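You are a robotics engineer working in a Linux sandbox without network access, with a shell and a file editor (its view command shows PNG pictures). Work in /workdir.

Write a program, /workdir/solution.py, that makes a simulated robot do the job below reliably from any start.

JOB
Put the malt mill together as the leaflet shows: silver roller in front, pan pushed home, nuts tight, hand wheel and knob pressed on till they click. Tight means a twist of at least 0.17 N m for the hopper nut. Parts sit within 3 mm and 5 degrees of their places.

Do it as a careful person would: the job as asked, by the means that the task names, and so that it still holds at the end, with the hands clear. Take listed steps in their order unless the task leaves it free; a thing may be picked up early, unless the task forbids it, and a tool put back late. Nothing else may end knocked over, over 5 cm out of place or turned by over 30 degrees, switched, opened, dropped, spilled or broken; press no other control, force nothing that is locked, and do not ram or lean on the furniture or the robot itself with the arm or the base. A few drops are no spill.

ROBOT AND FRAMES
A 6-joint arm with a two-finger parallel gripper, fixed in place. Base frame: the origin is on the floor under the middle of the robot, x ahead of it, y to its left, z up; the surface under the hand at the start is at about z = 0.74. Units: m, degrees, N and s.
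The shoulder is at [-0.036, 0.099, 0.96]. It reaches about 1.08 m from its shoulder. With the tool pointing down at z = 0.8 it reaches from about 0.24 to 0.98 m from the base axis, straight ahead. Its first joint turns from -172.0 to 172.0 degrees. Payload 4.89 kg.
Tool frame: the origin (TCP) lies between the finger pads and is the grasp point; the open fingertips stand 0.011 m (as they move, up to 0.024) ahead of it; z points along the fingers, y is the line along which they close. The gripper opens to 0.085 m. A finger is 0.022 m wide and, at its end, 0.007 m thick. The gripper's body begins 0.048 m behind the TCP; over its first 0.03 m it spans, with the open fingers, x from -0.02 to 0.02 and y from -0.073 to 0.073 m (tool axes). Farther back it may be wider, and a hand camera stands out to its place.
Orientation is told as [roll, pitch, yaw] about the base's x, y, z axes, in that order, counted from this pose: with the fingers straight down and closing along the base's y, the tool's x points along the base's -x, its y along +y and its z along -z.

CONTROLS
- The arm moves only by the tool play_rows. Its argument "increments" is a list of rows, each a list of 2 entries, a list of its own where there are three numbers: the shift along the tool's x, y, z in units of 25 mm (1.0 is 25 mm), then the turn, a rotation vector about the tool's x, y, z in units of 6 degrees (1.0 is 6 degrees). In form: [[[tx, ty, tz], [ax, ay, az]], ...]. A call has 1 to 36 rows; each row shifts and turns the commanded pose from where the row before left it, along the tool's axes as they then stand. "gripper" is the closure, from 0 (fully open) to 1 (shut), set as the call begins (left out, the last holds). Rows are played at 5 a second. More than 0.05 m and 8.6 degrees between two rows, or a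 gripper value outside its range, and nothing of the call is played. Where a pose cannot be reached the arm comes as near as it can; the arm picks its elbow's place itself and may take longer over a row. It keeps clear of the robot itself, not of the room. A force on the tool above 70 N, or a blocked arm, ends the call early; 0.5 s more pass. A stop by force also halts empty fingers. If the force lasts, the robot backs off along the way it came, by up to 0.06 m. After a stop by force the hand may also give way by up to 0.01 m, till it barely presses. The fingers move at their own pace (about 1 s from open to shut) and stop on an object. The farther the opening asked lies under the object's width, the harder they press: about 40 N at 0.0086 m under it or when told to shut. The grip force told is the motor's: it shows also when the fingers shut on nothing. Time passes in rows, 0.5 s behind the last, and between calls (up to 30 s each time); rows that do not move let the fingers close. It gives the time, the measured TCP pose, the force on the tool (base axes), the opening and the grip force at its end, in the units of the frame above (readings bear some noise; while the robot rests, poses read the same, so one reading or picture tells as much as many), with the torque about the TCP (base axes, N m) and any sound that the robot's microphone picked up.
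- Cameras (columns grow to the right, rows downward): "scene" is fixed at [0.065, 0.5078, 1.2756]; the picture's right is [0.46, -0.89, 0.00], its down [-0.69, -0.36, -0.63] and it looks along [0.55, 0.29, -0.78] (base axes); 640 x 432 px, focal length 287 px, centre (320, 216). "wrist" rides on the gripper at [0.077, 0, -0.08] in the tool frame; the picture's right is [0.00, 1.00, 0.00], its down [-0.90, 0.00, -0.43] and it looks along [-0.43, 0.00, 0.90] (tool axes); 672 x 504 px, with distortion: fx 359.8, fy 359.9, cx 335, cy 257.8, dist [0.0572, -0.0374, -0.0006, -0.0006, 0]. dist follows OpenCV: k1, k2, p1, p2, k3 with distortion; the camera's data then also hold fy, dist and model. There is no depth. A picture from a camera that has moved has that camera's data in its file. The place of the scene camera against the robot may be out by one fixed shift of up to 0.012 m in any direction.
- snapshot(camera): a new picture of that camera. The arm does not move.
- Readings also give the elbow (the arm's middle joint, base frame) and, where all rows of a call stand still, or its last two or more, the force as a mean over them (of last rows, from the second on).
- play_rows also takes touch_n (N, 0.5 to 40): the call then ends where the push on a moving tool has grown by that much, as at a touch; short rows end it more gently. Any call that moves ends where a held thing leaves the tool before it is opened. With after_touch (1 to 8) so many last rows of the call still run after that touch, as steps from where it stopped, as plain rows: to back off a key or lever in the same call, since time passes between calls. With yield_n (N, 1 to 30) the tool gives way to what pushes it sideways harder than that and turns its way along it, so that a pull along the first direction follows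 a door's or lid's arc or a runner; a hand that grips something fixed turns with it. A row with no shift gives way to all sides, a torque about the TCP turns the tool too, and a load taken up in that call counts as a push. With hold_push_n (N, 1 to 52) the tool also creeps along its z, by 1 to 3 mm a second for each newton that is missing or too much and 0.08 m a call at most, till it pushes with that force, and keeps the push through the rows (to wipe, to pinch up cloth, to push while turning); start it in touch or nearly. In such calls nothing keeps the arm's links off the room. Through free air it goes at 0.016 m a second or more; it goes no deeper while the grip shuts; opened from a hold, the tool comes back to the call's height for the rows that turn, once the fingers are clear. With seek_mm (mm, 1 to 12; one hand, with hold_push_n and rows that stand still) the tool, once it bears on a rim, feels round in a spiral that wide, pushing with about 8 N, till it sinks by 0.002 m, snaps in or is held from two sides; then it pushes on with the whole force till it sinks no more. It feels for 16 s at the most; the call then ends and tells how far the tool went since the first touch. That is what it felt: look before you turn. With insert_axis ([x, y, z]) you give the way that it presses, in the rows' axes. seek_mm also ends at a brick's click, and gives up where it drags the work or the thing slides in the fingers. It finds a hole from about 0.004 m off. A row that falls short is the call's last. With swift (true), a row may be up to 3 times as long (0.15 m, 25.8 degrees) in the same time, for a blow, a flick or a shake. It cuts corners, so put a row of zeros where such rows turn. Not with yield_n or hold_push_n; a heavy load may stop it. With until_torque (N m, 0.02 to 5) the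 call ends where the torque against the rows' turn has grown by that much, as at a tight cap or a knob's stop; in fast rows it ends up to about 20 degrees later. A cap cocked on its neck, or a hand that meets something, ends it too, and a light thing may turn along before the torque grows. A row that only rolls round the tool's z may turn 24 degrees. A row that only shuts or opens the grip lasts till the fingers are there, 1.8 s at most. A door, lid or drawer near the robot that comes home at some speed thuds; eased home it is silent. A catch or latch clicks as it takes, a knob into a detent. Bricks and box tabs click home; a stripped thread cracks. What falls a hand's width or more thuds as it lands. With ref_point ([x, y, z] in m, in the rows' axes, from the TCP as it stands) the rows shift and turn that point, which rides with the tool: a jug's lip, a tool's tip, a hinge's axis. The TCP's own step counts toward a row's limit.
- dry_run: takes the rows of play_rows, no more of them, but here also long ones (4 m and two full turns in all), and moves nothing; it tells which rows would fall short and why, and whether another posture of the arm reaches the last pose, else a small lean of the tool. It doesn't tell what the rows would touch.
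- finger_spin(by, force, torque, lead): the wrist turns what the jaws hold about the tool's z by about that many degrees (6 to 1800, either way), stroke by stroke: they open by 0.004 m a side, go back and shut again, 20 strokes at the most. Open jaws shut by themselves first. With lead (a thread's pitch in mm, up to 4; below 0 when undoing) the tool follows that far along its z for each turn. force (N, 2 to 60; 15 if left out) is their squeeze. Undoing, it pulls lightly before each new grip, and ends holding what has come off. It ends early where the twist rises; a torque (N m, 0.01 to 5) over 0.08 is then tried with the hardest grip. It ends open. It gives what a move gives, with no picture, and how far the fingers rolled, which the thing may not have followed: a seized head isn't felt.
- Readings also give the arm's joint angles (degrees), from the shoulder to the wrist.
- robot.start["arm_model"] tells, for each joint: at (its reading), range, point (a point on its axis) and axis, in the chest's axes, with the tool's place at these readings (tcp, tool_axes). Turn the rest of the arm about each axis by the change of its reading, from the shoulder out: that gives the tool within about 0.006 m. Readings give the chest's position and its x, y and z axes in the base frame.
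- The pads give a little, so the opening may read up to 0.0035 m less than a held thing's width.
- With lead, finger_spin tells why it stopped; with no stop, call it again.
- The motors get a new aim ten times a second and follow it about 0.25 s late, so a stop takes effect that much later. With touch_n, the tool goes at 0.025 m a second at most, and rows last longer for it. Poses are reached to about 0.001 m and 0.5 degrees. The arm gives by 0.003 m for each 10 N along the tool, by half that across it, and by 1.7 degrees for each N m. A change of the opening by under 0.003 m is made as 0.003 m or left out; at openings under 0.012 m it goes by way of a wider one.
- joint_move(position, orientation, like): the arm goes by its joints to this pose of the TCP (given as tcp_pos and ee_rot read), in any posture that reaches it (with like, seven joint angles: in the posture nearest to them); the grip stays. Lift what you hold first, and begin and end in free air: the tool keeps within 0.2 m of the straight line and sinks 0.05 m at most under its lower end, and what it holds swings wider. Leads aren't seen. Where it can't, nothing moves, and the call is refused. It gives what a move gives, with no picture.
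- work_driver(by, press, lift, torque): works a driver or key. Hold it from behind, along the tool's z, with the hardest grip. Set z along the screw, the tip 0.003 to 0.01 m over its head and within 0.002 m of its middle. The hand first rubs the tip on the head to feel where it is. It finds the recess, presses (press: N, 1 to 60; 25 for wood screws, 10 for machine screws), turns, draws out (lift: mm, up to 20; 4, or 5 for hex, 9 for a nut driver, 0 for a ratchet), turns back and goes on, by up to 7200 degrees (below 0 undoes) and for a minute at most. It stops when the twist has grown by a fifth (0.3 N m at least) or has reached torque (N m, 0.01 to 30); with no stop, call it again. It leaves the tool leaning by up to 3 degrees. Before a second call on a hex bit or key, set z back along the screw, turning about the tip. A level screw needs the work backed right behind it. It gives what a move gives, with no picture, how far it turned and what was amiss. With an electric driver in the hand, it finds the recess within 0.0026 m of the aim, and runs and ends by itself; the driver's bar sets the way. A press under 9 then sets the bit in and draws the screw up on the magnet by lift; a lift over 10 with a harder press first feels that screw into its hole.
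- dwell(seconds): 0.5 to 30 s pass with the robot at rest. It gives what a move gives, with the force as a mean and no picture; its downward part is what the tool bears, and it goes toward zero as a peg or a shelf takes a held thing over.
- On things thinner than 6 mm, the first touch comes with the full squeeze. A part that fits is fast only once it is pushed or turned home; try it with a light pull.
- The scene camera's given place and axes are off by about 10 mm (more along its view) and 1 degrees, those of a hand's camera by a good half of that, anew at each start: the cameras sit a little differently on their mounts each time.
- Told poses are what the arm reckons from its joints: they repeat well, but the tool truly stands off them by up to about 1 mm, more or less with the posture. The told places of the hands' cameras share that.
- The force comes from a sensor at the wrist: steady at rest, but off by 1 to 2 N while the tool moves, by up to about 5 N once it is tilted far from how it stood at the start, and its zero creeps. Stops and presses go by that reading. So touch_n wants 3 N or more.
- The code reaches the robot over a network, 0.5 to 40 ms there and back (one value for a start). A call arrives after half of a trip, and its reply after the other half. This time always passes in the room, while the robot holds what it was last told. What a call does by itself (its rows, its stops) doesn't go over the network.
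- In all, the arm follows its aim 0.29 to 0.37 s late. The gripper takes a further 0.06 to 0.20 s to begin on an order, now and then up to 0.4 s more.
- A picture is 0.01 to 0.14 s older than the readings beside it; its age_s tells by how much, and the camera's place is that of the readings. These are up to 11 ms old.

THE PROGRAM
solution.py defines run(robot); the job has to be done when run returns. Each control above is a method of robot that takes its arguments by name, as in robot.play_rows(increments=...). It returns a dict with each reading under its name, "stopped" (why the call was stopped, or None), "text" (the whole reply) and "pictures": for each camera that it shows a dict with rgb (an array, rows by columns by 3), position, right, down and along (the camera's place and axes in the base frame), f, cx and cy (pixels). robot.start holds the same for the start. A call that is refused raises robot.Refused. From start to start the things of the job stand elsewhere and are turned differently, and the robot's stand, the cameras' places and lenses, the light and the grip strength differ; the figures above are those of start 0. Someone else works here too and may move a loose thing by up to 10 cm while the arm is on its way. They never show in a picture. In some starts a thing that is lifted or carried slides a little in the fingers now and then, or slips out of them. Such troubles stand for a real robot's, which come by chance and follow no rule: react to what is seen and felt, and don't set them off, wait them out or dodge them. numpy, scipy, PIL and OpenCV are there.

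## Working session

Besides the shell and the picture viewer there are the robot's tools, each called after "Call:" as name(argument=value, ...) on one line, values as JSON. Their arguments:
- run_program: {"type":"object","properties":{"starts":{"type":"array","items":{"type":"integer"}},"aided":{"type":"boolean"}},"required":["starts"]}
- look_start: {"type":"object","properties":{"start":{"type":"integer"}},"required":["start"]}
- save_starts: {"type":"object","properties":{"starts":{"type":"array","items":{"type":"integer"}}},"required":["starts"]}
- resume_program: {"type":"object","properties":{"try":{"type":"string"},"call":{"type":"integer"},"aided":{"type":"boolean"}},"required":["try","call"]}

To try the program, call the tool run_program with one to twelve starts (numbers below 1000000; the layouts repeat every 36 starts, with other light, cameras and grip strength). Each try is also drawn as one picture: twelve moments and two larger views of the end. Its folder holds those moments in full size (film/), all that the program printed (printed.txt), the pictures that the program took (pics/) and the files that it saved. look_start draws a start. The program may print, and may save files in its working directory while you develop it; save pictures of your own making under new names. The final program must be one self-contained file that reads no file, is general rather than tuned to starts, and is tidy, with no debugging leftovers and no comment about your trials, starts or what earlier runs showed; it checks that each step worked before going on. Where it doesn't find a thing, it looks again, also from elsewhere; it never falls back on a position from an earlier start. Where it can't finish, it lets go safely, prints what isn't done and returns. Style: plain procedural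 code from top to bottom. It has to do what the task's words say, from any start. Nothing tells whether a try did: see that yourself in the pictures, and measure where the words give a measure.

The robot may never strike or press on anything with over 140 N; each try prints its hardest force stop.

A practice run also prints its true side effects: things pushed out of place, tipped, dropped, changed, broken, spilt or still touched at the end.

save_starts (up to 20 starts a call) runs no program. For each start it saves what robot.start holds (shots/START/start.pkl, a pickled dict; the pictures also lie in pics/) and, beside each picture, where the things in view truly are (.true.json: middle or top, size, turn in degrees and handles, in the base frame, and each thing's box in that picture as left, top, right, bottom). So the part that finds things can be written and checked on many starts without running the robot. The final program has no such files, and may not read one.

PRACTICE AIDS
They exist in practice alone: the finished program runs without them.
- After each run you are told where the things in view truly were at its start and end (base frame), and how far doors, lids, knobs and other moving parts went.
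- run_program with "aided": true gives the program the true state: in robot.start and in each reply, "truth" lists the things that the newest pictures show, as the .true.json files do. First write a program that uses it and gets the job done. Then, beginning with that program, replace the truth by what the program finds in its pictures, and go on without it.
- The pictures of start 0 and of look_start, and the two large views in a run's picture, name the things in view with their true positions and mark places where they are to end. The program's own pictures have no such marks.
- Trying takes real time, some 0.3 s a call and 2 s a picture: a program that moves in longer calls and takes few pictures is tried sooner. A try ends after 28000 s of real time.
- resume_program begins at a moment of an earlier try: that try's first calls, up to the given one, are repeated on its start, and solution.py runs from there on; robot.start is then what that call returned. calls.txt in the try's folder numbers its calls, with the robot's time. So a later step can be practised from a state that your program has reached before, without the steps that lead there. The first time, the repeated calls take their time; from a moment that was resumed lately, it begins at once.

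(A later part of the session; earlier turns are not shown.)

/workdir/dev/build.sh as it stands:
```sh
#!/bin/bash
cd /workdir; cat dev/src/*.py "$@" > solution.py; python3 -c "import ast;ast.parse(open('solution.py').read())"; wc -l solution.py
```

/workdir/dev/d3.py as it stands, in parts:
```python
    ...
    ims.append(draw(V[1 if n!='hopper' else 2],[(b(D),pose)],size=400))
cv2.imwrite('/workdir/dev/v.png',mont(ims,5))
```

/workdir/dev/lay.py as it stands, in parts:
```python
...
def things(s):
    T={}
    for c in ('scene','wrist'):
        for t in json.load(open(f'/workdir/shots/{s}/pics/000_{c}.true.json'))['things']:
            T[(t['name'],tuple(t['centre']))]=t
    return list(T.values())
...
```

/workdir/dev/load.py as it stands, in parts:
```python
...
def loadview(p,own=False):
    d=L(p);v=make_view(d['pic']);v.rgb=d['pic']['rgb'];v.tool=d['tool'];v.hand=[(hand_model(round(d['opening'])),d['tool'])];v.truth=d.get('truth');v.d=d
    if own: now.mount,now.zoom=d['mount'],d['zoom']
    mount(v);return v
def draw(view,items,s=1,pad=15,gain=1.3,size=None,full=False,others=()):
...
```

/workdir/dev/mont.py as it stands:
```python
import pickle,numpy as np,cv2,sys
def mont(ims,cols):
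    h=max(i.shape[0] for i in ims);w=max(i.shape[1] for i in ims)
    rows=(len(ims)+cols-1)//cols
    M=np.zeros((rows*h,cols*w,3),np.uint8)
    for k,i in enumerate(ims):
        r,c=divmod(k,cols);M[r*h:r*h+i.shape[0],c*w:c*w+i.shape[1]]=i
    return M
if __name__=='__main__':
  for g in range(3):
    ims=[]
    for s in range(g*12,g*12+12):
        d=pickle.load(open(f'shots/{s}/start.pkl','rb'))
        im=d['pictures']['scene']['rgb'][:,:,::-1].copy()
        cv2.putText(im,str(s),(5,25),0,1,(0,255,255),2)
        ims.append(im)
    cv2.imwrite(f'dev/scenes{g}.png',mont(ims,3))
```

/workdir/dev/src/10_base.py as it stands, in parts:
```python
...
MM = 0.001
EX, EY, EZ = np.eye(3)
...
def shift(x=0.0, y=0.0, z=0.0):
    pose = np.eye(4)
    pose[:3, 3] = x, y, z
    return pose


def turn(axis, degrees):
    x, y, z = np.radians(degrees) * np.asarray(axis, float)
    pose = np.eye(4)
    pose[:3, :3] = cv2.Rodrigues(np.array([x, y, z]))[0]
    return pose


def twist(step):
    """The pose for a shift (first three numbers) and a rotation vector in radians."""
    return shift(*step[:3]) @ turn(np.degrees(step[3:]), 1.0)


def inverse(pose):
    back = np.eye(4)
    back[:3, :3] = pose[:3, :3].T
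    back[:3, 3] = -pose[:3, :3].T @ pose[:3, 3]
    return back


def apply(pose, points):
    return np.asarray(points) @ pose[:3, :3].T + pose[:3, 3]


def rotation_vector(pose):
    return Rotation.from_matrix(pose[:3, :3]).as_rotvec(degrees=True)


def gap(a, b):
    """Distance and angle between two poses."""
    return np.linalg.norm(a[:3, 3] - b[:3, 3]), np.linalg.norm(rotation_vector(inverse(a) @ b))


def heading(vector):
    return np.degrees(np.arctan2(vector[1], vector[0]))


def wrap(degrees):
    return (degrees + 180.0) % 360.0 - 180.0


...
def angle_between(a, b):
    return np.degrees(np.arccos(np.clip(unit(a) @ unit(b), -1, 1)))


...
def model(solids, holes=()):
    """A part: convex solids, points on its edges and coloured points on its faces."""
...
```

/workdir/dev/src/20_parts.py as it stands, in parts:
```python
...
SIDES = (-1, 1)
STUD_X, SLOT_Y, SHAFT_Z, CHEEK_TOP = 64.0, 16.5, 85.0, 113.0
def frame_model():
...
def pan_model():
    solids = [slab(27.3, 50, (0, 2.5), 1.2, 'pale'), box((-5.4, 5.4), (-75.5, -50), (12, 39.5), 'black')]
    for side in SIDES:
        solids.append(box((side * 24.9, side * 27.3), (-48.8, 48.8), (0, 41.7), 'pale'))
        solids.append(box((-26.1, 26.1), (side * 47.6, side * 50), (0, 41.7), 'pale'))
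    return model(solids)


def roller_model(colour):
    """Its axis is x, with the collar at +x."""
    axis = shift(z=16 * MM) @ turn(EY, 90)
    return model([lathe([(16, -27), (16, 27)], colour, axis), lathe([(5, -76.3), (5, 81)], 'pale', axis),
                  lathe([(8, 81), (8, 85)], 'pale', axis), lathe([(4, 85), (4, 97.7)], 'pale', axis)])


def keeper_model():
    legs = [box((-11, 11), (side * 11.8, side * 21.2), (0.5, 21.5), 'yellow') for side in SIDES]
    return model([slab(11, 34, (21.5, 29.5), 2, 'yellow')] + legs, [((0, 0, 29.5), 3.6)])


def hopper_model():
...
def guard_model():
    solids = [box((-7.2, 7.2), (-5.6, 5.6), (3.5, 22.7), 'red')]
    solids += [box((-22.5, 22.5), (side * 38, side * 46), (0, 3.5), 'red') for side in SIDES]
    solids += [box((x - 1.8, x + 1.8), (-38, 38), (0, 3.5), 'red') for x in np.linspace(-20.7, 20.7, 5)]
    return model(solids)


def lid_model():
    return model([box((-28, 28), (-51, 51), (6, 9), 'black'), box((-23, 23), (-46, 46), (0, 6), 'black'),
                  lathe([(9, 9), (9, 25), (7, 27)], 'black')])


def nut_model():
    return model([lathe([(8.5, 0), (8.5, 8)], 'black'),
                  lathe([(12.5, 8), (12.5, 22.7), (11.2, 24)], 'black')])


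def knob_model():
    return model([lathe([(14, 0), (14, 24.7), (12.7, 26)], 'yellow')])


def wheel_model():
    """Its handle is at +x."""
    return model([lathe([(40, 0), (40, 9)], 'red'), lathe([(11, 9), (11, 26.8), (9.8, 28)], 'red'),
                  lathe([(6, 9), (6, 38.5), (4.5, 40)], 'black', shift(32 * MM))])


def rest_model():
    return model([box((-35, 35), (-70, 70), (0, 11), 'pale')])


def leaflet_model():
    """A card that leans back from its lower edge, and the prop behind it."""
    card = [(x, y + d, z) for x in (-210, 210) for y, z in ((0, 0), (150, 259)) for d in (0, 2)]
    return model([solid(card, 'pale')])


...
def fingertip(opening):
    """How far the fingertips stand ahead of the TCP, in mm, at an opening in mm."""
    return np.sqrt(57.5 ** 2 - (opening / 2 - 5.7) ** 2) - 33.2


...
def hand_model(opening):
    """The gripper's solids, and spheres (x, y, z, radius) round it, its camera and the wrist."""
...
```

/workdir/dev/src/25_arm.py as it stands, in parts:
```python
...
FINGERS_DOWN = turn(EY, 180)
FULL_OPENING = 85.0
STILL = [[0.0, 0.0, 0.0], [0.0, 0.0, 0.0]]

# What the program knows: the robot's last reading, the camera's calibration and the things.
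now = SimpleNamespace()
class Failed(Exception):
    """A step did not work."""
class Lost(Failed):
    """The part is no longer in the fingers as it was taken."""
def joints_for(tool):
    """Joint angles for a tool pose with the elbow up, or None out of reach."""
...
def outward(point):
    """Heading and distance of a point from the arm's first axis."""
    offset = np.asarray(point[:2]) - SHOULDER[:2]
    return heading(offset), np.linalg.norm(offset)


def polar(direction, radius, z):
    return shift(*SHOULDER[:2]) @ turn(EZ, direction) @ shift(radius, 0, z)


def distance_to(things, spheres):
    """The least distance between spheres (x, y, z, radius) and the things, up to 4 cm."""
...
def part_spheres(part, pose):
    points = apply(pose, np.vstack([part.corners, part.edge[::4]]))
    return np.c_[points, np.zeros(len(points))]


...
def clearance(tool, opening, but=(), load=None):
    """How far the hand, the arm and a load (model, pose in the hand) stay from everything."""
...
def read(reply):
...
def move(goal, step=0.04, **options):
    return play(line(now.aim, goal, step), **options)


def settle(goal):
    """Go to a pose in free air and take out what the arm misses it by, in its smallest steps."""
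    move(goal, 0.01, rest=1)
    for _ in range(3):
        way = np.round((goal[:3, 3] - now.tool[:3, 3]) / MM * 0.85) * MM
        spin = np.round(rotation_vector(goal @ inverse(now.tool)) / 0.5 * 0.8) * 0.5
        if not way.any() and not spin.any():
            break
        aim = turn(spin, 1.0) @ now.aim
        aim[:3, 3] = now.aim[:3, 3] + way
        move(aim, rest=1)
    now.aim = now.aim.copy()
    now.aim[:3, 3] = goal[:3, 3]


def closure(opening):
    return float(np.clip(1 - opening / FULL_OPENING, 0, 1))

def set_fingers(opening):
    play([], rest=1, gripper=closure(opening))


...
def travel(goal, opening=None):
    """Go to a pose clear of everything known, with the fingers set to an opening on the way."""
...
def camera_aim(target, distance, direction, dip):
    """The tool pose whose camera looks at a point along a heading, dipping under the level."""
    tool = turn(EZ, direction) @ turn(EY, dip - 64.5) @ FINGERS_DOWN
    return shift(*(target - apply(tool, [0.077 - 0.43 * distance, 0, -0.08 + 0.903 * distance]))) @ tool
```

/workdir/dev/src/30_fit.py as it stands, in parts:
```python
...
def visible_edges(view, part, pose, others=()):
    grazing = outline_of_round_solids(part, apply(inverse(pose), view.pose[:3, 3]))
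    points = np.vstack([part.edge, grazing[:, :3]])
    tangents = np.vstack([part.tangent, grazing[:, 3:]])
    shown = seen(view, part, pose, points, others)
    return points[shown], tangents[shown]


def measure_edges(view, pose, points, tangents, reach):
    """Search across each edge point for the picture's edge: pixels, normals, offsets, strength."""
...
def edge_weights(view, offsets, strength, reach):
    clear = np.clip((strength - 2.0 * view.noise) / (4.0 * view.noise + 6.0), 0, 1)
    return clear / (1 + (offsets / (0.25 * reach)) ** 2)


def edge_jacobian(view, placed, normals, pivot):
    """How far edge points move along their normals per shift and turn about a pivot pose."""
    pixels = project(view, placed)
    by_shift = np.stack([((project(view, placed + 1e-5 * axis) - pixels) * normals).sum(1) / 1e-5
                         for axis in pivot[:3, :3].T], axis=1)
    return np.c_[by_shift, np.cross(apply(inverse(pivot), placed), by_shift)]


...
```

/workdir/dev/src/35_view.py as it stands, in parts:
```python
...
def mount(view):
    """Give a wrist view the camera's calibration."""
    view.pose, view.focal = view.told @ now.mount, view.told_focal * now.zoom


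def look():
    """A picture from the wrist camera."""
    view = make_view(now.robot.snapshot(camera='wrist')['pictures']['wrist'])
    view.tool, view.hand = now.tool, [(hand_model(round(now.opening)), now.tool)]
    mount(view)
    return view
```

```bash
cd /workdir && ls runs/010_start1 runs/009_start1; cat dev/e6.py; cat runs/010_start1/log.txt 2>/dev/null | head -70
```

```text
runs/009_start1:
calls.txt
film
film.png
log.txt
pics
printed.txt
solution.py

runs/010_start1:
calls.txt
film
film.png
log.txt
pics
printed.txt
solution.py

def run(robot):
    now.robot,now.things,now.held,now.room,now.table,now.mount,now.zoom=robot,[],None,None,0.74,np.eye(4),1.0
    read(robot.start)
    goal=shift(0.5,0.5,0.97)@turn(EZ,50)@FINGERS_DOWN
    log=open('log.txt','w')
    def raw(rows,**k): read(robot.play_rows(increments=rows,**k))
    travel(goal)
    for ax in range(3):
        out=[]
        for sgn in (1,-1):
            for i in range(10):
                d=np.zeros(3);d[ax]=sgn*0.25/25
                raw([[(goal[:3,:3].T@d).tolist(),[0,0,0]]]);out.append((now.tool[ax,3]-goal[ax,3])*1e3)
        print('pos',ax,np.round(out,1).tolist(),file=log)
    for ax in range(3):
        out=[]
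        for sgn in (1,-1):
            for i in range(8):
                d=np.zeros(3);d[ax]=sgn*0.2/6
                raw([[[0,0,0],(goal[:3,:3].T@d).tolist()]]);out.append(now.reply['ee_rot'])
        print('rot',ax,str(out).replace(', ',','),file=log)
    out=[]
    for i in range(16):
        raw([[[0,0,0],[0,0,7.3/6]]]);out.append(now.reply['ee_rot']+(np.array(now.reply['tcp_pos'])*1e3-[500,500,970]).round(1).tolist())
    print(str(out).replace(', ',','),file=log)
    log.close()
pos 0 [0.5, 0.5, 1.6, 1.5, 1.5, 1.5, 2.7, 2.6, 2.6, 3.5, 2.7, 2.7, 2.7, 2.7, 1.7, 1.7, 1.7, 0.5, 0.5, 0.5]
pos 1 [0.6, 0.6, 1.5, 1.4, 1.4, 1.4, 2.6, 2.5, 2.5, 3.6, 3.5, 2.4, 2.4, 2.4, 1.5, 1.6, 1.6, 1.6, 0.4, 0.5]
pos 2 [0.2, 0.2, 1.1, 1.1, 1.1, 1.1, 1.1, 2.1, 2.1, 2.1, 2.1, 2.1, 2.1, 1.2, 1.2, 1.2, 1.2, 1.2, 0.2, 0.2]
rot 0 [[0.2,-0.3,50.0],[0.1,-0.3,50.0],[0.1,-0.3,50.0],[0.5,-0.7,50.0],[0.5,-0.7,50.0],[0.8,-1.1,50.0],[0.8,-1.0,50.0],[0.8,-1.0,50.0],[0.8,-1.0,50.0],[0.8,-1.0,50.0],[0.5,-0.7,50.0],[0.5,-0.7,50.0],[0.5,-0.7,50.0],[0.1,-0.3,50.0],[0.1,-0.3,50.0],[-0.2,0.0,50.0]]
rot 1 [[-0.2,0.1,50.0],[0.2,0.4,50.0],[0.2,0.4,50.0],[0.5,0.7,50.0],[0.5,0.7,50.0],[0.5,0.7,50.0],[0.9,1.1,50.0],[0.9,1.1,50.0],[0.9,1.1,50.0],[0.9,1.1,50.0],[0.5,0.7,50.0],[0.5,0.7,50.0],[0.2,0.4,50.0],[0.2,0.4,50.0],[0.2,0.4,50.0],[-0.2,0.1,50.0]]
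rot 2 [[-0.2,0.0,50.0],[-0.2,0.0,50.5],[-0.2,0.0,50.5],[-0.2,0.0,50.5],[-0.2,0.0,51.0],[-0.2,0.0,51.0],[-0.2,0.1,51.5],[-0.2,0.0,51.5],[-0.2,0.0,51.5],[-0.2,0.0,51.5],[-0.2,0.1,51.0],[-0.2,0.0,51.0],[-0.2,0.1,50.5],[-0.2,0.1,50.5],[-0.2,0.1,50.5],[-0.2,0.1,50.0]]
[[-0.2,0.0,42.9,0.1,0.2,0.2],[-0.2,0.0,35.6,0.1,0.2,0.2],[-0.2,0.0,28.0,0.1,0.2,0.2],[-0.2,0.0,20.9,0.1,0.1,0.2],[-0.2,0.0,13.7,0.2,0.1,0.1],[-0.2,0.0,6.4,0.2,0.1,0.1],[-0.2,0.0,-1.2,0.2,0.1,0.1],[-0.2,0.0,-8.5,0.2,0.1,0.1],[-0.2,0.0,-15.7,0.2,0.1,0.1],[-0.2,0.0,-23.0,0.2,0.1,0.0],[-0.2,0.0,-30.3,0.2,0.1,0.0],[-0.2,0.0,-37.5,0.2,0.1,0.0],[-0.2,0.0,-44.7,0.2,0.0,0.0],[-0.2,0.0,-52.2,0.3,0.0,0.0],[-0.2,0.0,-59.3,0.3,0.0,0.0],[-0.2,0.1,-66.8,0.2,0.0,0.0]]
```

```bash
cd /workdir && python3 - <<'EOF'
p='dev/src/25_arm.py'; s=open(p).read()
s=s.replace("""        move(aim, rest=1)
    now.aim = now.aim.copy()
    now.aim[:3, 3] = goal[:3, 3]
""","""        move(aim, rest=1)


def nudge(way, step=0.04, **options):
    \"\"\"Shift the tool by a vector of the base frame.\"\"\"
    return move(shift(*way) @ now.aim, step, **options)
""")
open(p,'w').write(s)
p='dev/src/35_view.py'; s=open(p).read()
s=s.replace("""    view.tool, view.hand = now.tool, [(hand_model(round(now.opening)), now.tool)]
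    mount(view)
    return view

""","""    view.hand = [(hand_model(round(now.opening)), now.tool)]
    if now.held is not None:
        view.hand.append((now.held.model, now.tool @ now.in_hand))
    mount(view)
    return view


def in_the_way(thing=None):
    \"\"\"Model and pose of everything else that stands about.\"\"\"
    return [(other.model, other.pose) for other in now.things
            if other is not thing and other is not now.held and other.pose is not None]


def calibrate(views, reaches):
    \"\"\"Fit the camera's mount and focal length together with the frame's place on the table.\"\"\"
    frame = now.frame
    spread = np.r_[[0.008] * 3, [0.012] * 3, 0.003, 0.03, 0.03, 0.003, 0.1]
    for reach in reaches:
        known = np.r_[now.mount[:3, 3], np.radians(rotation_vector(now.mount)), now.zoom - 1,
                      0, 0, frame.pose[2, 3] - TABLE_HEIGHT, 0]
        matrix, vector = np.eye(11), -known / spread
        for view in views:
            mount(view)
            points, tangents = visible_edges(view, frame.model, frame.pose, in_the_way(frame))
            if len(points) > 15:
                pixels, normals, offsets, strength = measure_edges(view, frame.pose, points, tangents, reach)
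                weights = 0.1 * edge_weights(view, offsets, strength, reach)
                placed = apply(frame.pose, points)
                jacobian = spread * np.c_[-edge_jacobian(view, placed, normals, view.pose),
                                          ((pixels - view.centre) * normals).sum(1),
                                          edge_jacobian(view, placed, normals, frame.pose)[:, [0, 1, 2, 5]]]
                matrix += jacobian.T @ (jacobian * weights[:, None])
                vector += jacobian.T @ (weights * offsets)
        step = np.linalg.solve(matrix, vector) * spread
        now.mount, now.zoom = now.mount @ twist(step[:6]), now.zoom + step[6]
        frame.pose = frame.pose @ twist(np.r_[step[7:10], 0, 0, step[10]])
    now.table = frame.pose[2, 3]
    for view in views:
        mount(view)
""")
open(p,'w').write(s)
p='dev/src/25_arm.py'; s=open(p).read()
s=s.replace("FULL_OPENING = 85.0\n","FULL_OPENING = 85.0\nTABLE_HEIGHT = 0.74\n")
open(p,'w').write(s)
EOF
cat > dev/src/40_things.py <<'EOF'


# ---------------------------------------------------------------- the things and their grasps

ALL_LEANS = range(-180, 180, 15)
HALF_TURNS = [np.eye(4), turn(EZ, 180)]
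ANY_TURN = [turn(EZ, angle) for angle in range(0, 360, 15)]
ANY_ROLL = [shift(z=16 * MM) @ turn(EX, angle) @ shift(z=-16 * MM) for angle in range(0, 360, 5)]


def at(x=0.0, y=0.0, z=0.0):
    """A shift in millimetres."""
    return shift(x * MM, y * MM, z * MM)


def pinches(point, across, width, depths, leans=ALL_LEANS, cost=0.0):
    """Grasps at a point of a part, closing along its y axis turned by `across` about its z.

    The fingers lean about the closing axis, and their tips pass the point by one of the depths.
    """
    return [SimpleNamespace(width=width, cost=cost + 0.3 * rank,
                            pose=at(*point) @ turn(EZ, across) @ turn(EY, lean) @ FINGERS_DOWN
                            @ turn(EZ, flip) @ at(z=depth - fingertip(width)))
            for lean in leans for flip in (0, 180) for rank, depth in enumerate(depths)]


def new_thing(name, part, alike=(np.eye(4),), seat=None, fitting=(), shifting=()):
    """alike: turns that leave it the same; fitting and shifting: grasps to mount and to move it."""
    return SimpleNamespace(name=name, model=part, alike=alike, seat=seat, fitting=list(fitting),
                           shifting=list(shifting), pose=None, on_mill=None)


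def mill_parts():
    """The parts in the leaflet's order, each with its seat in the frame."""
    slight = -15, 0, 15
    parts = [new_thing('pan', pan_model(), seat=at(0, -2, 11),
                       fitting=pinches((0, -65, 28), 90, 10.8, (12,), (-15, -25)),
                       shifting=pinches((0, -65, 28), 90, 10.8, (10,)) + pinches((0, 0, 26), 90, 54.6, (12, 4)))]
    for name, colour, y, end in ('black roller', 'black', SLOT_Y, 180), ('silver roller', 'pale', -SLOT_Y, 0):
        parts.append(new_thing(name, roller_model(colour), ANY_ROLL, at(0, y, SHAFT_Z - 16) @ turn(EZ, end),
                               pinches((0, 0, 16), 0, 32, (8,), slight), pinches((0, 0, 16), 0, 32, (7, 3))))
    for side in SIDES:
        parts.append(new_thing('keeper', keeper_model(), HALF_TURNS, at(side * STUD_X, 0, CHEEK_TOP - 21.5),
                               pinches((0, 0, 26), 90, 22, (3,), (0,)),
                               pinches((0, 0, 25), 90, 22, (9, 3)) + pinches((0, 0, 25), 0, 68, (6,), cost=0.5)))
    parts.append(new_thing('hopper', hopper_model(), HALF_TURNS, at(z=CHEEK_TOP + 8),
                           pinches((0, 0, 62), 90, 54, (14,), (0,)),
                           pinches((0, 0, 60), 90, 54, (12, 4)) + pinches((0, 25, 60), 90, 54, (10,), cost=0.2)
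                           + pinches((0, 48.6, 64), 0, 2.8, (5,), cost=0.5)))
    for side in SIDES:
        parts.append(new_thing('nut', nut_model(), ANY_TURN, at(side * STUD_X, 0, CHEEK_TOP + 12),
                               pinches((0, 0, 16), 0, 25, (6,), (0,)), pinches((0, 0, 16), 0, 25, (6, 2))))
    parts.append(new_thing('guard', guard_model(), HALF_TURNS, at(z=169),
                           pinches((0, 0, 15), 0, 11.2, (8,), (0,)),
                           pinches((0, 0, 17), 0, 11.2, (8, 3)) + pinches((0, 0, 17), 90, 14.4, (8, 3))))
    parts.append(new_thing('lid', lid_model(), HALF_TURNS, at(z=189),
                           [grasp for across in range(0, 180, 30)
                            for grasp in pinches((0, 0, 19), across, 18, (7,), (0,))],
                           [grasp for across in range(0, 180, 30)
                            for grasp in pinches((0, 0, 22), across, 18, (7, 3))]))
    parts.append(new_thing('knob', knob_model(), ANY_TURN, at(-85, SLOT_Y, SHAFT_Z) @ turn(EY, -90),
                           pinches((0, 0, 18), 0, 28, (8,), (45,)), pinches((0, 0, 16), 0, 28, (8, 3))))
    parts.append(new_thing('hand wheel', wheel_model(), seat=at(85, -SLOT_Y, SHAFT_Z) @ turn(EY, 90),
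                           fitting=pinches((0, 0, 24), 0, 22, (7,), (-45,)),
                           shifting=pinches((0, 0, 23), 0, 22, (10, 5))))
    return parts


def mill_frame():
    cheeks = [grasp for side in SIDES for grasp in pinches((side * 54, 0, 100), 90, 50, (18,), (0,))]
    return new_thing('frame', frame_model(), shifting=cheeks)


def place_frame(pose):
    """Note where the frame is, with all that is mounted on it."""
    now.frame.pose = pose
    for thing in now.things:
        if thing.on_mill is not None:
            thing.pose = pose @ thing.on_mill
EOF
cat > dev/src/60_plan.py <<'EOF'


# ---------------------------------------------------------------- choosing grasps and places

STAND_OFF = 0.07


def wide_open(grasp):
    return min(grasp.width + 18, FULL_OPENING)


def ajar(grasp):
    return min(grasp.width + 8, FULL_OPENING)


def strain(tool):
    """How awkward a tool pose is for the arm; infinite out of reach."""
    lean = angle_between(tool[:3, 2], -EZ)
    joints = joints_for(tool) if lean < 66 else None
    if joints is None or joints_for(tool @ shift(z=-STAND_OFF)) is None:
        return np.inf
    return (lean / 45) ** 2 + 0.4 * (joints[5] / 150) ** 2 + max(30 - joints[2], 0) / 15 + \
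        max(abs(joints[4] - 90) - 50, 0) / 15


def hand_room(thing, pose, grasp, opening):
    """The clearance of the hand on its way to a grasp of a thing at a pose."""
    room = 0.04
    for back in 0.0, 0.02, 0.045, STAND_OFF:
        hand = hand_model(round(opening)).spheres
        own = distance_to([SimpleNamespace(model=thing.model, pose=shift(z=back) @ inverse(grasp.pose))], hand)
        room = min(room, clearance(pose @ grasp.pose @ shift(z=-back), opening, but=[thing]),
                   0.04 if own > 0.8 * MM else -1.0)
        if room < 0:
            break
    return room


def easiest_turn(thing, pose, grasp, opening):
    """Cost and pose of the thing's equivalent pose that suits a grasp best."""
    poses = [pose @ same for same in thing.alike]
    costs = [strain(pose @ grasp.pose) for pose in poses]
    best = np.inf, None
    for index in np.argsort(costs):
        if costs[index] >= best[0]:
            break
        room = hand_room(thing, poses[index], grasp, opening)
        cost = costs[index] + max(0.008 - room, 0) / 0.008
        if room > MM and cost < best[0]:
            best = cost, poses[index]
    return best


def best_grasp(thing, grasps, source, target):
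    """The easiest grasp that takes a thing from one pose to another, or None."""
    best = None
    for grasp in grasps:
        taking, origin = easiest_turn(thing, source, grasp, wide_open(grasp))
        if origin is None or (best is not None and taking + grasp.cost >= best.cost):
            continue
        leaving, goal = easiest_turn(thing, target, grasp, ajar(grasp))
        if goal is not None and (best is None or taking + leaving + grasp.cost < best.cost):
            best = SimpleNamespace(grasp=grasp, origin=origin, goal=goal, cost=taking + leaving + grasp.cost)
    return best
EOF
cat > dev/src/70_steps.py <<'EOF'


# ---------------------------------------------------------------- taking and putting

ON_TABLE = 0.01, 0.01, 0.0002, 0.05, 0.05, 5.0
IN_HAND = 0.004, 0.001, 0.004, 1.0, 4.0, 1.0


def check_frame(view):
    pose, share = fit([view], now.frame.model, now.frame.pose, ON_TABLE, others=in_the_way(now.frame))
    if share < 0.4:
        raise Failed('the frame is not where it was')
    place_frame(pose)


def check_hold(view):
    held = now.held
    pose, share = fit([view], held.model, now.tool @ now.in_hand, IN_HAND, (12, 8, 6, 4, 3, 2), axes=now.tool)
    if share < 0.3:
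        raise Lost('the %s is not in the fingers as it was' % held.name)
    now.in_hand = inverse(now.tool) @ pose


def take(thing, plan):
    """Grasp a thing on the table and lift it a little."""
    grasp, thing.pose = plan.grasp, plan.origin
    travel(thing.pose @ grasp.pose @ shift(z=-STAND_OFF), wide_open(grasp))
    pose, share = fit([look()], thing.model, thing.pose, ON_TABLE, others=in_the_way(thing))
    if share < 0.35:
        raise Failed('the %s is not where it was' % thing.name)
    thing.pose = pose
    settle(thing.pose @ grasp.pose @ shift(z=-0.04))
    if not nudge(0.04 * now.aim[:3, 2], 0.004, touch_n=8):
        raise Failed('the fingers met something on their way to the %s' % thing.name)
    set_fingers(grasp.width - 10)
    if abs(now.opening + 1 - grasp.width) > 3.5:
        raise Failed('the fingers missed the %s' % thing.name)
    thing.pose = fit([look()], thing.model, thing.pose, ON_TABLE, (12, 8, 6, 4, 3, 2))[0]
    now.held, now.grasp, now.in_hand = thing, grasp, inverse(now.tool) @ thing.pose
    nudge(0.012 * EZ, 0.006)


def release():
    """Open the fingers and draw them back."""
    thing = now.held
    thing.pose, now.held = now.tool @ now.in_hand, None
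    set_fingers(ajar(now.grasp))
    nudge(-STAND_OFF * now.aim[:3, 2], 0.015)


def set_down(goal):
    """Put the held thing on the table."""
    travel(shift(z=0.012) @ goal @ inverse(now.in_hand))
    nudge(-0.016 * EZ, MM, touch_n=6)
    release()


def line_up(seat, offset):
    """Bring the held part to an offset (mm) from its seat, looking at it and at the frame."""
    travel(now.frame.pose @ at(*offset) @ seat @ inverse(now.in_hand))
    view = look()
    check_frame(view)
    check_hold(view)
    settle(now.frame.pose @ at(*offset) @ seat @ inverse(now.in_hand))


def way_to_seat(seat):
    """What the held part lacks of its seat, in mm along the frame's axes."""
    held = inverse(now.frame.pose) @ now.tool @ now.in_hand
    return (apply(seat, now.held.model.middle) - apply(held, now.held.model.middle)) / MM


def feed(way, step=1.0, force=6):
    """Shift the tool by millimetres along the frame's axes until it touches."""
    return nudge(now.frame.pose[:3, :3] @ np.array(way) * MM, step * MM, touch_n=force)
EOF
cat > dev/dbg.py <<'EOF'


import pickle as _pk, time as _tm, os as _os
_log=open('log.txt','w',buffering=1)
def LOG(*a): print('%6.1f'%now.reply['time_s'],*a,file=_log)
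def _r(x,n=1): return np.round(np.asarray(x,float),n).tolist()
def _d(a,b):
    d=inverse(a)@b; return _r(np.r_[d[:3,3]/MM,rotation_vector(d)])
class _Rob:
    def __init__(s,r): s.r=r; s.start=r.start; s.Refused=r.Refused; s.n=0; s.truth=r.start.get('truth')
    def __getattr__(s,k):
        def f(**a):
            o=getattr(s.r,k)(**a); s.n+=1
            if o.get('truth'): s.truth=o['truth']
            if k=='snapshot':
                s.pic=o['pictures'][a['camera']]; s.k=getattr(s,'k',-1)+1
                _pk.dump(dict(pic=s.pic,tool=now.tool,opening=now.opening,truth=o.get('truth'),mount=now.mount,zoom=now.zoom,table=now.table,
                    held=None if now.held is None else (now.held.name,now.in_hand),things=[(t.name,t.pose) for t in now.things]),open('v%03d.pkl'%s.k,'wb'))
                LOG('#%d'%s.n,'look',s.k)
            else:
                opts={x:y for x,y in a.items() if x!='increments'}
                extra={x:y for x,y in o.items() if x not in ('stopped','text','time_s','tcp_pos','ee_rot','force','torque','grip_width','finger_force','joint angles','elbow',"joints allow a turn about the tool's z of",'mean force','truth','pictures')}
                if opts or o.get('stopped') or extra:
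                    print('%6.1f'%o['time_s'],'#%d'%s.n,k,len(a.get('increments',[])),{x:(_r(y,2) if not isinstance(y,bool) else y) for x,y in opts.items()},'F',_r(o['force']),'T',_r(o['torque'],2),'w',round(o['grip_width']*1e3,1),(o.get('stopped') or '')[:150],extra or '',file=_log)
            return o
        return f
_fit=fit
def fit(views,part,pose,spread,*a,**k):
    p,s=_fit(views,part,pose,spread,*a,**k)
    if not getattr(now,'quiet',False): LOG('   fit',[t.name for t in now.things if t.model is part][:1],'moved',_d(pose,p),'share %.2f'%s)
    return p,s
def _wrap(name):
    g=globals()[name]
    def f(*a,**k):
        LOG('>',name,*[x.name for x in a if hasattr(x,'name')]); return g(*a,**k)
    globals()[name]=f
for _n in 'take release set_down line_up'.split(): _wrap(_n)
def _save(tag):
    _pk.dump(dict(calls=now.robot.n,aim=now.aim,mount=now.mount,zoom=now.zoom,table=now.table,room=now.room,things=[(t.pose,t.on_mill) for t in now.things]),open('state_%s.pkl'%tag,'wb'))
    LOG('STATE',tag,'call',now.robot.n)
def _load(path):
    d=_pk.load(open(path,'rb')); now.aim,now.mount,now.zoom,now.table,now.room=[d[k] for k in('aim','mount','zoom','table','room')]; now.robot.n=d['calls']
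    for t,(p,o) in zip(now.things,d['things']): t.pose,t.on_mill=p,o
_NAMES={'mill frame':'frame','grist pan':'pan','drive roller':'silver roller','idle roller':'black roller','bearing keeper':'keeper','malt hopper':'hopper','finger guard':'guard','hopper lid':'lid','hopper nut':'nut','hand wheel':'hand wheel','roller knob':'knob','roller rest':'rest'}
def _truth_pose(t):
    n=_NAMES[t['name']];p=shift(t['centre'][0],t['centre'][1],0.74)@turn(EZ,t['yaw'])
    if n=='pan': p=p@at(0,12.75)
    if 'roller' in n: p=p@at(-10.7,0,6)
    return n,p
EOF
python3 - <<'EOF'
import json
for s in (0,1,17):
    d=json.load(open(f'/workdir/shots/{s}/pics/000_scene.true.json'))
    for t in d['things']:
        if 'roller' in t['name'] and 'knob' not in t['name']: print(s,t['name'],t['centre'],t['yaw'])
EOF
```

```text
0 drive roller [0.59, 0.418, 0.762] -161.0
0 idle roller [0.661, 0.466, 0.762] -161.0
0 roller rest [0.626, 0.442, 0.745] -71.0
1 drive roller [0.615, 0.36, 0.762] -146.0
1 idle roller [0.67, 0.425, 0.762] -146.0
17 drive roller [0.648, 0.308, 0.762] -113.0
17 idle roller [0.659, 0.392, 0.762] -113.0
```

```bash
cd /workdir && python3 - <<'EOF'
p='dev/dbg.py'; s=open(p).read()
s=s.replace("if 'roller' in n: p=p@at(-10.7,0,6)","if 'roller' in n: p=p@turn(EZ,90)@at(-10.7,0,6)")
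s+='''
def _init(robot):
    now.robot,now.held,now.room,now.table,now.mount,now.zoom=_Rob(robot),None,None,0.74,np.eye(4),1.0
    now.frame,now.parts=mill_frame(),mill_parts()
    now.things=[now.frame]+now.parts+[new_thing('rest',rest_model())]
    read(robot.start); now.aim=now.tool
def _from_truth():
    for t in now.robot.truth:
        if t['name'] not in _NAMES: continue
        n,p=_truth_pose(t)
        same=[x for x in now.things if x.name==n]
        if any(x.pose is not None and gap(x.pose,p)[0]<0.02 for x in same): continue
        for x in same:
            if x.pose is None: x.pose=p;break
'''
open(p,'w').write(s)
EOF
cat > dev/src/65_frame.py <<'EOF'


def frame_places():
    """Poses for the frame with its open front towards the robot, the nearest first."""
    frame, places = now.frame, []
    for x in np.arange(-0.14, 0.141, 0.02):
        for y in np.arange(-0.14, 0.141, 0.02):
            spot = frame.pose[:3, 3] + (x, y, 0)
            direction, radius = outward(spot)
            for askew in 0, -15, 15, -30, 30:
                cost = np.hypot(x, y) / 0.05 + (askew / 25) ** 2 + max(radius - 0.7, 0) / 0.025
                if 0.55 < radius < 0.78:
                    places.append((cost, shift(*spot) @ turn(EZ, direction + askew - 90)))
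    return [pose for _, pose in sorted(places, key=lambda place: place[0])]


def suits_frame(pose, margin):
    """Whether the frame has room at a pose, and the hand can work round it there."""
    frame = now.frame
    if distance_to([thing for thing in now.things if thing is not frame], part_spheres(frame.model, pose)) < margin:
        return False
    for part in now.parts:
        if part.name in ('pan', 'knob', 'hand wheel'):
            ignored = [frame] + ([part] if part.name == 'pan' else now.parts)
            tools = [(pose @ part.seat @ same @ grasp.pose, grasp) for same in part.alike for grasp in part.fitting]
            if not any(strain(tool) < 3 and clearance(tool, ajar(grasp), ignored) > 0.006 for tool, grasp in tools):
                return False
    return True


def face_frame():
    """Stand the frame so that its front looks towards the robot."""
    frame = now.frame
    direction, radius = outward(frame.pose[:3, 3])
    if abs(wrap(heading(frame.pose[:3, 1]) - direction)) < 30 and radius < 0.76 and suits_frame(frame.pose, 0.0):
        return
    for margin in 0.03, 0.015:
        for pose in frame_places():
            plan = best_grasp(frame, frame.shifting, frame.pose, pose) if suits_frame(pose, margin) else None
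            if plan is not None:
                take(frame, plan)
                set_down(plan.goal)
                return
    raise Failed('there is no room to turn the frame')
EOF
cat > dev/e7.py <<'EOF'

def _prelude():
    _from_truth()
    F=now.frame.pose[:3,3]+[0,0,.068];az,r=outward(F)
    views=[]
    for a,rr,z in [(az+d,0.5,1.13) for d in (-30,0,30)]+[(az,0.72,1.08)]:
        travel(polar(a,rr,z)@FINGERS_DOWN); views.append(look()); _from_truth()
    calibrate(views,(14,12,10,8,6,4,3))
    for da,el,d in ((0,60,.35),(-115,64,.22),(-50,45,.24),(0,30,.25),(50,45,.24),(115,64,.22)):
        try: travel(camera_aim(F,d,az+da,el))
        except Failed as e: LOG(da,el,e); continue
        views.append(look()); calibrate(views,(8,6,4,3))
    calibrate(views,(3,2,2))
    LOG('mount',_d(np.eye(4),now.mount),now.zoom,now.table)
    for t in now.things[1:]:
        if t.pose is None: LOG('MISSING',t.name); continue
        t.pose=fit(views[:4],t.model,t.pose,ON_TABLE,others=in_the_way(t))[0]

def run(robot):
    _init(robot)
    _prelude()
    _save('cal')
    face_frame()
    travel(camera_aim(now.frame.pose[:3,3]+[0,0,.07],.25,outward(now.frame.pose[:3,3])[0],55))
    check_frame(look())
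    _save('faced')
    for part in now.parts[:5]:
        plan=best_grasp(part,part.fitting,part.pose,now.frame.pose@part.seat)
        LOG('plan',part.name,None if plan is None else (round(plan.cost,2),_r(plan.grasp.pose[:3,2],2),_r((plan.goal@plan.grasp.pose)[:3,2],2)))
        seat=inverse(now.frame.pose)@plan.goal
        take(part,plan)
        if part.name=='pan':
            line_up(seat,(0,-12,112))
            feed((0,0,-80),4); LOG('way',_r(way_to_seat(seat)))
            v=look();check_frame(v);check_hold(v);LOG('way',_r(way_to_seat(seat)))
            feed((0,0,-36)); LOG('way',_r(way_to_seat(seat)))
            nudge(1.5*MM*EZ)
            feed((0,16,0)); LOG('way',_r(way_to_seat(seat)))
        else:
            h=42 if 'roller' in part.name else 30
            line_up(seat,(0,0,h)); LOG('way',_r(way_to_seat(seat)))
            feed((0,0,-h-3)); LOG('way',_r(way_to_seat(seat)))
        release(); part.on_mill=inverse(now.frame.pose)@part.pose
        v=look();check_frame(v)
        p,s=fit([v],part.model,now.frame.pose@seat,(.002,.002,.002,1,1,1),others=in_the_way(part))
        part.on_mill=seat;place_frame(now.frame.pose)
        _save('p%d'%now.parts.index(part))
EOF
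dev/build.sh dev/dbg.py dev/e7.py
```

```text
1136 solution.py
```

Call:
run_program(starts=[17], aided=true)

```text
start 17: the program crashed; ended at 4 s after 2 calls; force stops 0; side effects: none; picture: runs/011_start17/film.png
truly, at the start (base frame, m): mill frame middle [0.475, 0.533, 0.808], turned -117.0 degrees; grist pan middle [0.225, 0.551, 0.761], turned -50.0 degrees; drive roller middle [0.648, 0.308, 0.762], turned -113.0 degrees; idle roller middle [0.659, 0.392, 0.762], turned -113.0 degrees; bearing keeper middle [0.296, 0.409, 0.755], turned -140.0 degrees; bearing keeper middle [0.455, 0.341, 0.755], turned 168.0 degrees; malt hopper middle [0.307, 0.712, 0.777], turned -106.0 degrees; finger guard middle [0.069, 0.661, 0.751], turned 169.0 degrees; hopper lid middle [0.05, 0.803, 0.753], turned 101.0 degrees; hopper nut middle [0.364, 0.598, 0.752], turned 56.0 degrees; hopper nut middle [0.339, 0.475, 0.752], turned 28.0 degrees; hand wheel middle [0.533, 0.227, 0.76], turned -11.0 degrees; roller knob middle [0.185, 0.644, 0.753], turned 107.0 degrees
truly, at the end (base frame, m): mill frame middle [0.475, 0.533, 0.808], turned -117.0 degrees; grist pan middle [0.225, 0.551, 0.761], turned -50.0 degrees; drive roller middle [0.648, 0.308, 0.762], turned -113.0 degrees; idle roller middle [0.659, 0.392, 0.762], turned -113.0 degrees; bearing keeper middle [0.296, 0.409, 0.755], turned -140.0 degrees; bearing keeper middle [0.455, 0.341, 0.755], turned 168.0 degrees; malt hopper middle [0.307, 0.712, 0.777], turned -106.0 degrees; finger guard middle [0.069, 0.661, 0.751], turned 169.0 degrees; hopper lid middle [0.05, 0.803, 0.753], turned 101.0 degrees; hopper nut middle [0.364, 0.598, 0.752], turned 56.0 degrees;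 hopper nut middle [0.339, 0.475, 0.752], turned 28.0 degrees; hand wheel middle [0.533, 0.227, 0.76], turned -11.0 degrees; roller knob middle [0.185, 0.644, 0.753], turned 107.0 degrees; roller rest middle [0.653, 0.35, 0.745], turned -23.0 degrees
Traceback (most recent call last):
  File "solution.py", line 1110, in run
    _prelude()
    ~~~~~~~~^^
  File "solution.py", line 1096, in _prelude
    travel(polar(a,rr,z)@FINGERS_DOWN); views.append(look()); _from_truth()
                                                     ~~~~^^
  File "solution.py", line 725, in look
    view = make_view(now.robot.snapshot(camera='wrist')['pictures']['wrist'])
                     ~~~~~~~~~~~~~~~~~~^^^^^^^^^^^^^^^^
  File "solution.py", line 1042, in f
    s.pic=o['pictures'][a['camera']]; s.k=getattr(s,'k',-1)+1
                                          ~~~~~~~~~~~~~~~~~^~
TypeError: unsupported operand type(s) for +: 'function' and 'int'
```

```bash
cd /workdir && sed -i "s/s.k=getattr(s,'k',-1)+1/s.k+=1/; s/s.n=0; s.truth/s.n=0; s.k=-1; s.truth/" dev/dbg.py && dev/build.sh dev/dbg.py dev/e7.py
```

```text
1136 solution.py
```

Call:
run_program(starts=[17], aided=true)

```text
start 17: the program crashed; ended at 65 s after 35 calls; force stops 0; side effects: none; picture: runs/012_start17/film.png
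truly, at the start (base frame, m): mill frame middle [0.475, 0.533, 0.808], turned -117.0 degrees; grist pan middle [0.225, 0.551, 0.761], turned -50.0 degrees; drive roller middle [0.648, 0.308, 0.762], turned -113.0 degrees; idle roller middle [0.659, 0.392, 0.762], turned -113.0 degrees; bearing keeper middle [0.296, 0.409, 0.755], turned -140.0 degrees; bearing keeper middle [0.455, 0.341, 0.755], turned 168.0 degrees; malt hopper middle [0.307, 0.712, 0.777], turned -106.0 degrees; finger guard middle [0.069, 0.661, 0.751], turned 169.0 degrees; hopper lid middle [0.05, 0.803, 0.753], turned 101.0 degrees; hopper nut middle [0.364, 0.598, 0.752], turned 56.0 degrees; hopper nut middle [0.339, 0.475, 0.752], turned 28.0 degrees; hand wheel middle [0.533, 0.227, 0.76], turned -11.0 degrees; roller knob middle [0.185, 0.644, 0.753], turned 107.0 degrees
truly, at the end (base frame, m): mill frame middle [0.48, 0.53, 0.808], turned -38.0 degrees; grist pan middle [0.225, 0.551, 0.761], turned -50.0 degrees; drive roller middle [0.648, 0.308, 0.762], turned -113.0 degrees; idle roller middle [0.659, 0.392, 0.762], turned -113.0 degrees; bearing keeper middle [0.296, 0.409, 0.755], turned -140.0 degrees; bearing keeper middle [0.455, 0.341, 0.755], turned 168.0 degrees; malt hopper middle [0.307, 0.712, 0.777], turned -106.0 degrees; finger guard middle [0.069, 0.661, 0.751], turned 169.0 degrees; hopper lid middle [0.05, 0.803, 0.753], turned 101.0 degrees; hopper nut middle [0.364, 0.598, 0.752], turned 56.0 degrees; hopper nut middle [0.339, 0.475, 0.752], turned 28.0 degrees; hand wheel middle [0.533, 0.227, 0.76], turned -11.0 degrees; roller knob middle [0.185, 0.644, 0.753], turned 107.0 degrees; roller rest middle [0.653, 0.35, 0.745], turned -23.0 degrees; mill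 leaflet middle [0.735, 0.656, 0.873], turned -44.0 degrees
Traceback (most recent call last):
  File "solution.py", line 1114, in run
    check_frame(look())
    ~~~~~~~~~~~^^^^^^^^
  File "solution.py", line 963, in check_frame
    raise Failed('the frame is not where it was')
<run_path>.Failed: the frame is not where it was
```

```bash
cd /workdir && cat runs/012_start17/log.txt | cut -c1-220
```

```text
   4.4 #1 play_rows 17 {} F [0.3, 0.0, 0.2] T [-0.01, 0.03, 0.0] w 85.2  {'chest position': [0.0, -0.0, 0.9599], 'chest axes': [[1.0, -0.0001, 0.0], [0.0001, 1.0, 0.0], [0.0, 0.0, 1.0]]}
   4.4 #2 look 0
   7.0 #3 play_rows 9 {} F [1.1, -0.1, 0.2] T [0.02, 0.14, 0.0] w 85.2  {'chest position': [0.0, -0.0, 0.9599], 'chest axes': [[1.0, 0.0, 0.0], [0.0, 1.0, 0.0], [0.0, 0.0, 1.0]]}
   7.0 #4 look 1
   9.5 #5 play_rows 9 {} F [0.6, -0.6, 0.0] T [0.1, 0.08, 0.0] w 85.2  {'chest position': [0.0, -0.0, 0.9599], 'chest axes': [[1.0, 0.0, 0.0], [0.0, 1.0, 0.0], [0.0, 0.0, 1.0]]}
   9.5 #6 look 2
  12.8 #7 play_rows 13 {} F [0.2, -0.4, 0.5] T [0.06, 0.02, 0.01] w 85.2  {'chest position': [0.0, -0.0, 0.9599], 'chest axes': [[1.0, -0.0001, 0.0], [0.0001, 1.0, 0.0], [0.0, 0.0, 1.0]]}
  12.8 #8 look 3
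  15.1 #9 play_rows 6 {} F [0.3, 0.2, 0.2] T [-0.04, 0.05, 0.0] w 85.2  {'chest position': [0.0, -0.0, 0.9599], 'chest axes': [[1.0, 0.0, 0.0], [0.0, 1.0, 0.0], [0.0, 0.0, 1.0]]}
  15.1 #10 look 4
  20.5 #11 play_rows 22 {} F [0.2, -0.3, 0.9] T [0.04, 0.02, 0.0] w 85.2  {'chest position': [0.0, -0.0, 0.9599], 'chest axes': [[1.0, 0.0, 0.0], [0.0, 1.0, 0.0], [0.0, 0.0, 1.0]]}
  20.5 #12 look 5
  24.2 #13 play_rows 13 {} F [1.4, 1.5, -1.4] T [-0.18, 0.11, -0.08] w 85.2  {'chest position': [0.0, -0.0, 0.9599], 'chest axes': [[1.0, 0.0, 0.0], [0.0, 1.0, 0.0], [0.0, 0.0, 1.0]]}
  24.2 #14 look 6
  27.5 #15 play_rows 11 {} F [2.2, 1.7, -2.1] T [-0.07, 0.15, 0.04] w 85.2  {'chest position': [0.0, -0.0, 0.9599], 'chest axes': [[1.0, 0.0, 0.0], [0.0, 1.0, 0.0], [0.0, 0.0, 1.0]]}
  27.5 #16 look 7
  30.8 #17 play_rows 11 {} F [0.4, 0.2, 0.0] T [-0.02, 0.04, 0.0] w 85.2  {'chest position': [0.0, -0.0, 0.9599], 'chest axes': [[1.0, 0.0, 0.0], [0.0, 1.0, 0.0], [0.0, 0.0, 1.0]]}
  30.8 #18 look 8
  34.8 #19 play_rows 14 {} F [0.3, -0.4, 0.4] T [0.07, 0.04, -0.01] w 85.2  {'chest position': [0.0, -0.0, 0.9599], 'chest axes': [[1.0, 0.0, 0.0], [0.0, 1.0, 0.0], [0.0, 0.0, 1.0]]}
  34.8 #20 look 9
  34.8 mount [-6.8, 1.2, 10.1, -0.5, 0.5, -0.1] 1.0012165066665544 0.7396714315952516
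  34.8    fit ['pan'] moved [-0.1, 0.5, 0.2, -0.0, 0.0, 0.2] share 0.91
  34.8    fit ['black roller'] moved [-0.2, 0.6, -0.1, 0.0, -0.0, -0.1] share 0.55
  34.8    fit ['silver roller'] moved [-1.0, 0.4, -0.3, 0.0, -0.0, 0.3] share 0.80
  34.8    fit ['keeper'] moved [-0.3, 0.6, -0.2, -0.0, 0.0, 0.0] share 0.89
  34.8    fit ['keeper'] moved [0.1, -0.0, -0.2, 0.0, -0.0, 0.3] share 0.89
  34.8    fit ['hopper'] moved [-0.3, -0.2, -0.1, 0.0, -0.0, 0.4] share 0.85
  34.8    fit ['nut'] moved [0.0, 0.2, 0.0, -0.0, -0.0, -0.0] share 0.87
  34.8    fit ['nut'] moved [-0.1, 0.0, -0.0, -0.0, -0.0, -0.0] share 0.83
  34.8    fit ['guard'] moved [0.2, -0.3, -0.1, -0.0, -0.0, -0.5] share 0.95
  34.8    fit ['lid'] moved [1.8, -0.9, -0.0, 0.0, 0.0, -0.8] share 0.82
  34.8    fit ['knob'] moved [-0.3, -0.6, -0.1, -0.0, -0.0, -0.0] share 0.86
  34.8    fit ['hand wheel'] moved [-0.1, 0.1, -0.3, 0.0, -0.0, 0.0] share 0.92
  34.8    fit ['rest'] moved [-2.1, 0.4, -0.3, -0.0, 0.0, 0.6] share 0.52
  34.8 STATE cal call 20
  34.8 > take frame
  44.0 #21 play_rows 32 {'gripper': 0.2} F [0.3, -0.2, 0.4] T [0.03, 0.04, 0.0] w 68.4  {'chest position': [0.0, -0.0, 0.9599], 'chest axes': [[1.0, 0.0, 0.0], [0.0, 1.0, 0.0], [0.0, 0.0, 1.0]]}
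  44.0 #22 look 10
  44.0    fit ['frame'] moved [0.1, -0.1, 0.0, -0.0, 0.0, 0.1] share 0.90
  45.6 #23 play_rows 4 {} F [0.4, 0.0, 0.5] T [0.0, 0.06, 0.0] w 68.4  {'chest position': [0.0, -0.0, 0.9599], 'chest axes': [[1.0, 0.0, 0.0], [0.0, 1.0, 0.0], [0.0, 0.0, 1.0]]}
  46.6 #24 play_rows 2 {} F [0.9, 0.1, 0.1] T [-0.01, 0.13, 0.0] w 68.4  {'chest position': [0.0, -0.0, 0.9599], 'chest axes': [[1.0, 0.0, 0.0], [0.0, 1.0, 0.0], [0.0, 0.0, 1.0]]}
  47.7 #25 play_rows 2 {} F [0.8, -0.2, 0.3] T [0.02, 0.11, 0.0] w 68.4  {'chest position': [0.0, -0.0, 0.9599], 'chest axes': [[1.0, 0.0, 0.0], [0.0, 1.0, 0.0], [0.0, 0.0, 1.0]]}
  50.6 #26 play_rows 11 {'touch_n': 8.0} F [0.5, 0.8, 0.5] T [-0.12, 0.07, 0.01] w 68.4  {'chest position': [0.0, -0.0, 0.9599], 'chest axes': [[1.0, 0.0, 0.0], [0.0, 1.0, 0.0], [0.0, 0.0, 1.0]]}
  52.1 #27 play_rows 1 {'gripper': 0.53} F [0.2, 1.2, 2.0] T [-0.74, 0.38, -0.17] w 49.9  {'chest position': [0.0, -0.0, 0.9599], 'chest axes': [[1.0, 0.0, 0.0], [0.0, 1.0, 0.0], [0.0, 0.0, 1.0]]}
  52.1 #28 look 11
  52.1    fit ['frame'] moved [-0.0, 0.3, 0.3, 0.1, 0.0, -0.0] share 0.87
  53.4 #29 play_rows 3 {} F [1.8, 1.3, -19.0] T [-0.62, 0.48, -0.16] w 49.9  {'chest position': [0.0003, 0.0003, 0.9599], 'chest axes': [[1.0, 0.0, -0.0003], [0.0, 1.0, -0.0004], [0.0003, 0.0004, 1.0]]}
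  53.4 > set_down
  58.0 #30 play_rows 19 {} F [2.3, -2.0, -14.8] T [-0.26, -0.46, 0.05] w 50.9  {'chest position': [0.0002, 0.0002, 0.9599], 'chest axes': [[1.0, 0.0, -0.0003], [0.0, 1.0, -0.0002], [0.0003, 0.0002, 1.0]]}
  59.3 #31 play_rows 17 {'touch_n': 6.0} F [0.5, -2.6, -18.7] T [-0.49, -0.63, 0.14] w 50.9 stopped in row 4: the force on the tool changed by as much as was asked; the commanded pose now lies on the row's line, as far a
  59.3 > release
  61.1 #32 play_rows 1 {'gripper': 0.32} F [3.2, -3.2, -0.5] T [-0.04, -0.02, -0.07] w 59.3  {'chest position': [0.0001, -0.0001, 0.9599], 'chest axes': [[1.0, 0.0, -0.0001], [0.0, 1.0, 0.0001], [0.0001, -0.0001, 1.0]]}
  62.8 #33 play_rows 5 {} F [0.4, -0.2, 0.4] T [0.04, 0.05, -0.02] w 58.3  {'chest position': [0.0, -0.0, 0.9599], 'chest axes': [[1.0, 0.0, 0.0], [0.0, 1.0, 0.0], [0.0, 0.0, 1.0]]}
  65.1 #34 play_rows 8 {} F [-0.1, 0.1, -0.4] T [-0.02, -0.04, -0.02] w 58.3  {'chest position': [0.0, -0.0, 0.9599], 'chest axes': [[1.0, 0.0, 0.0], [0.0, 1.0, 0.0], [0.0, 0.0, 1.0]]}
  65.1 #35 look 12
  65.1    fit ['frame'] moved [2.0, -1.3, 0.1, -0.1, 0.0, 1.0] share 0.26
```

```bash
cd /workdir && sed -i "s/'mean force','truth','pictures')/'mean force','truth','pictures','chest position','chest axes')/; s/(o.get('stopped') or '')\[:150\]/_short(o.get('stopped'))/" dev/dbg.py && cat >> dev/dbg.py <<'EOF'
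_said=set()
def _short(t):
    import re
    if not t: return ''
    k=re.sub(r'[-\d.]+','',t)
    if k in _said: return t[:60]
    _said.add(k); return t
EOF
cat > dev/show.py <<'EOF'
# usage: show.py run k1 k2 ... [-n names] : draws believed models over views
exec(open('/workdir/dev/load.py').read())
import argparse
ap=argparse.ArgumentParser();ap.add_argument('run');ap.add_argument('k',nargs='+',type=int);ap.add_argument('-n',default='');ap.add_argument('-s',type=float,default=1);ap.add_argument('-c',type=int,default=2);ap.add_argument('--crop',default='');ap.add_argument('--raw',action='store_true');ap.add_argument('-g',type=float,default=1.3)
a=ap.parse_args()
M={t.name:t.model for t in mill_parts()+[mill_frame(),new_thing('rest',rest_model()),new_thing('leaflet',leaflet_model())]}
ims=[]
for k in a.k:
    v=loadview(glob.glob('/workdir/runs/%s*'%a.run)[0]+'/v%03d.pkl'%k,True);d=v.d
    items=[(M[n],p) for n,p in d['things'] if p is not None and (not a.n or n in a.n.split(',')) and not (d['held'] and d['held'][0]==n)]
    if d['held']: items.append((M[d['held'][0]],d['tool']@d['held'][1]))
    im=draw(v,[] if a.raw else items,s=a.s,full=True,others=items,gain=a.g)
    if a.crop:
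        x0,y0,x1,y1=[int(int(x)*a.s) for x in a.crop.split(',')];im=im[y0:y1,x0:x1].copy()
    cv2.putText(im,str(k),(5,20),0,.7,(0,255,255),2);ims.append(im)
cv2.imwrite('/workdir/dev/v.png',mont(ims,min(a.c,len(ims))))
EOF
python3 dev/show.py 012 11 12
```

```text
(no output)
```

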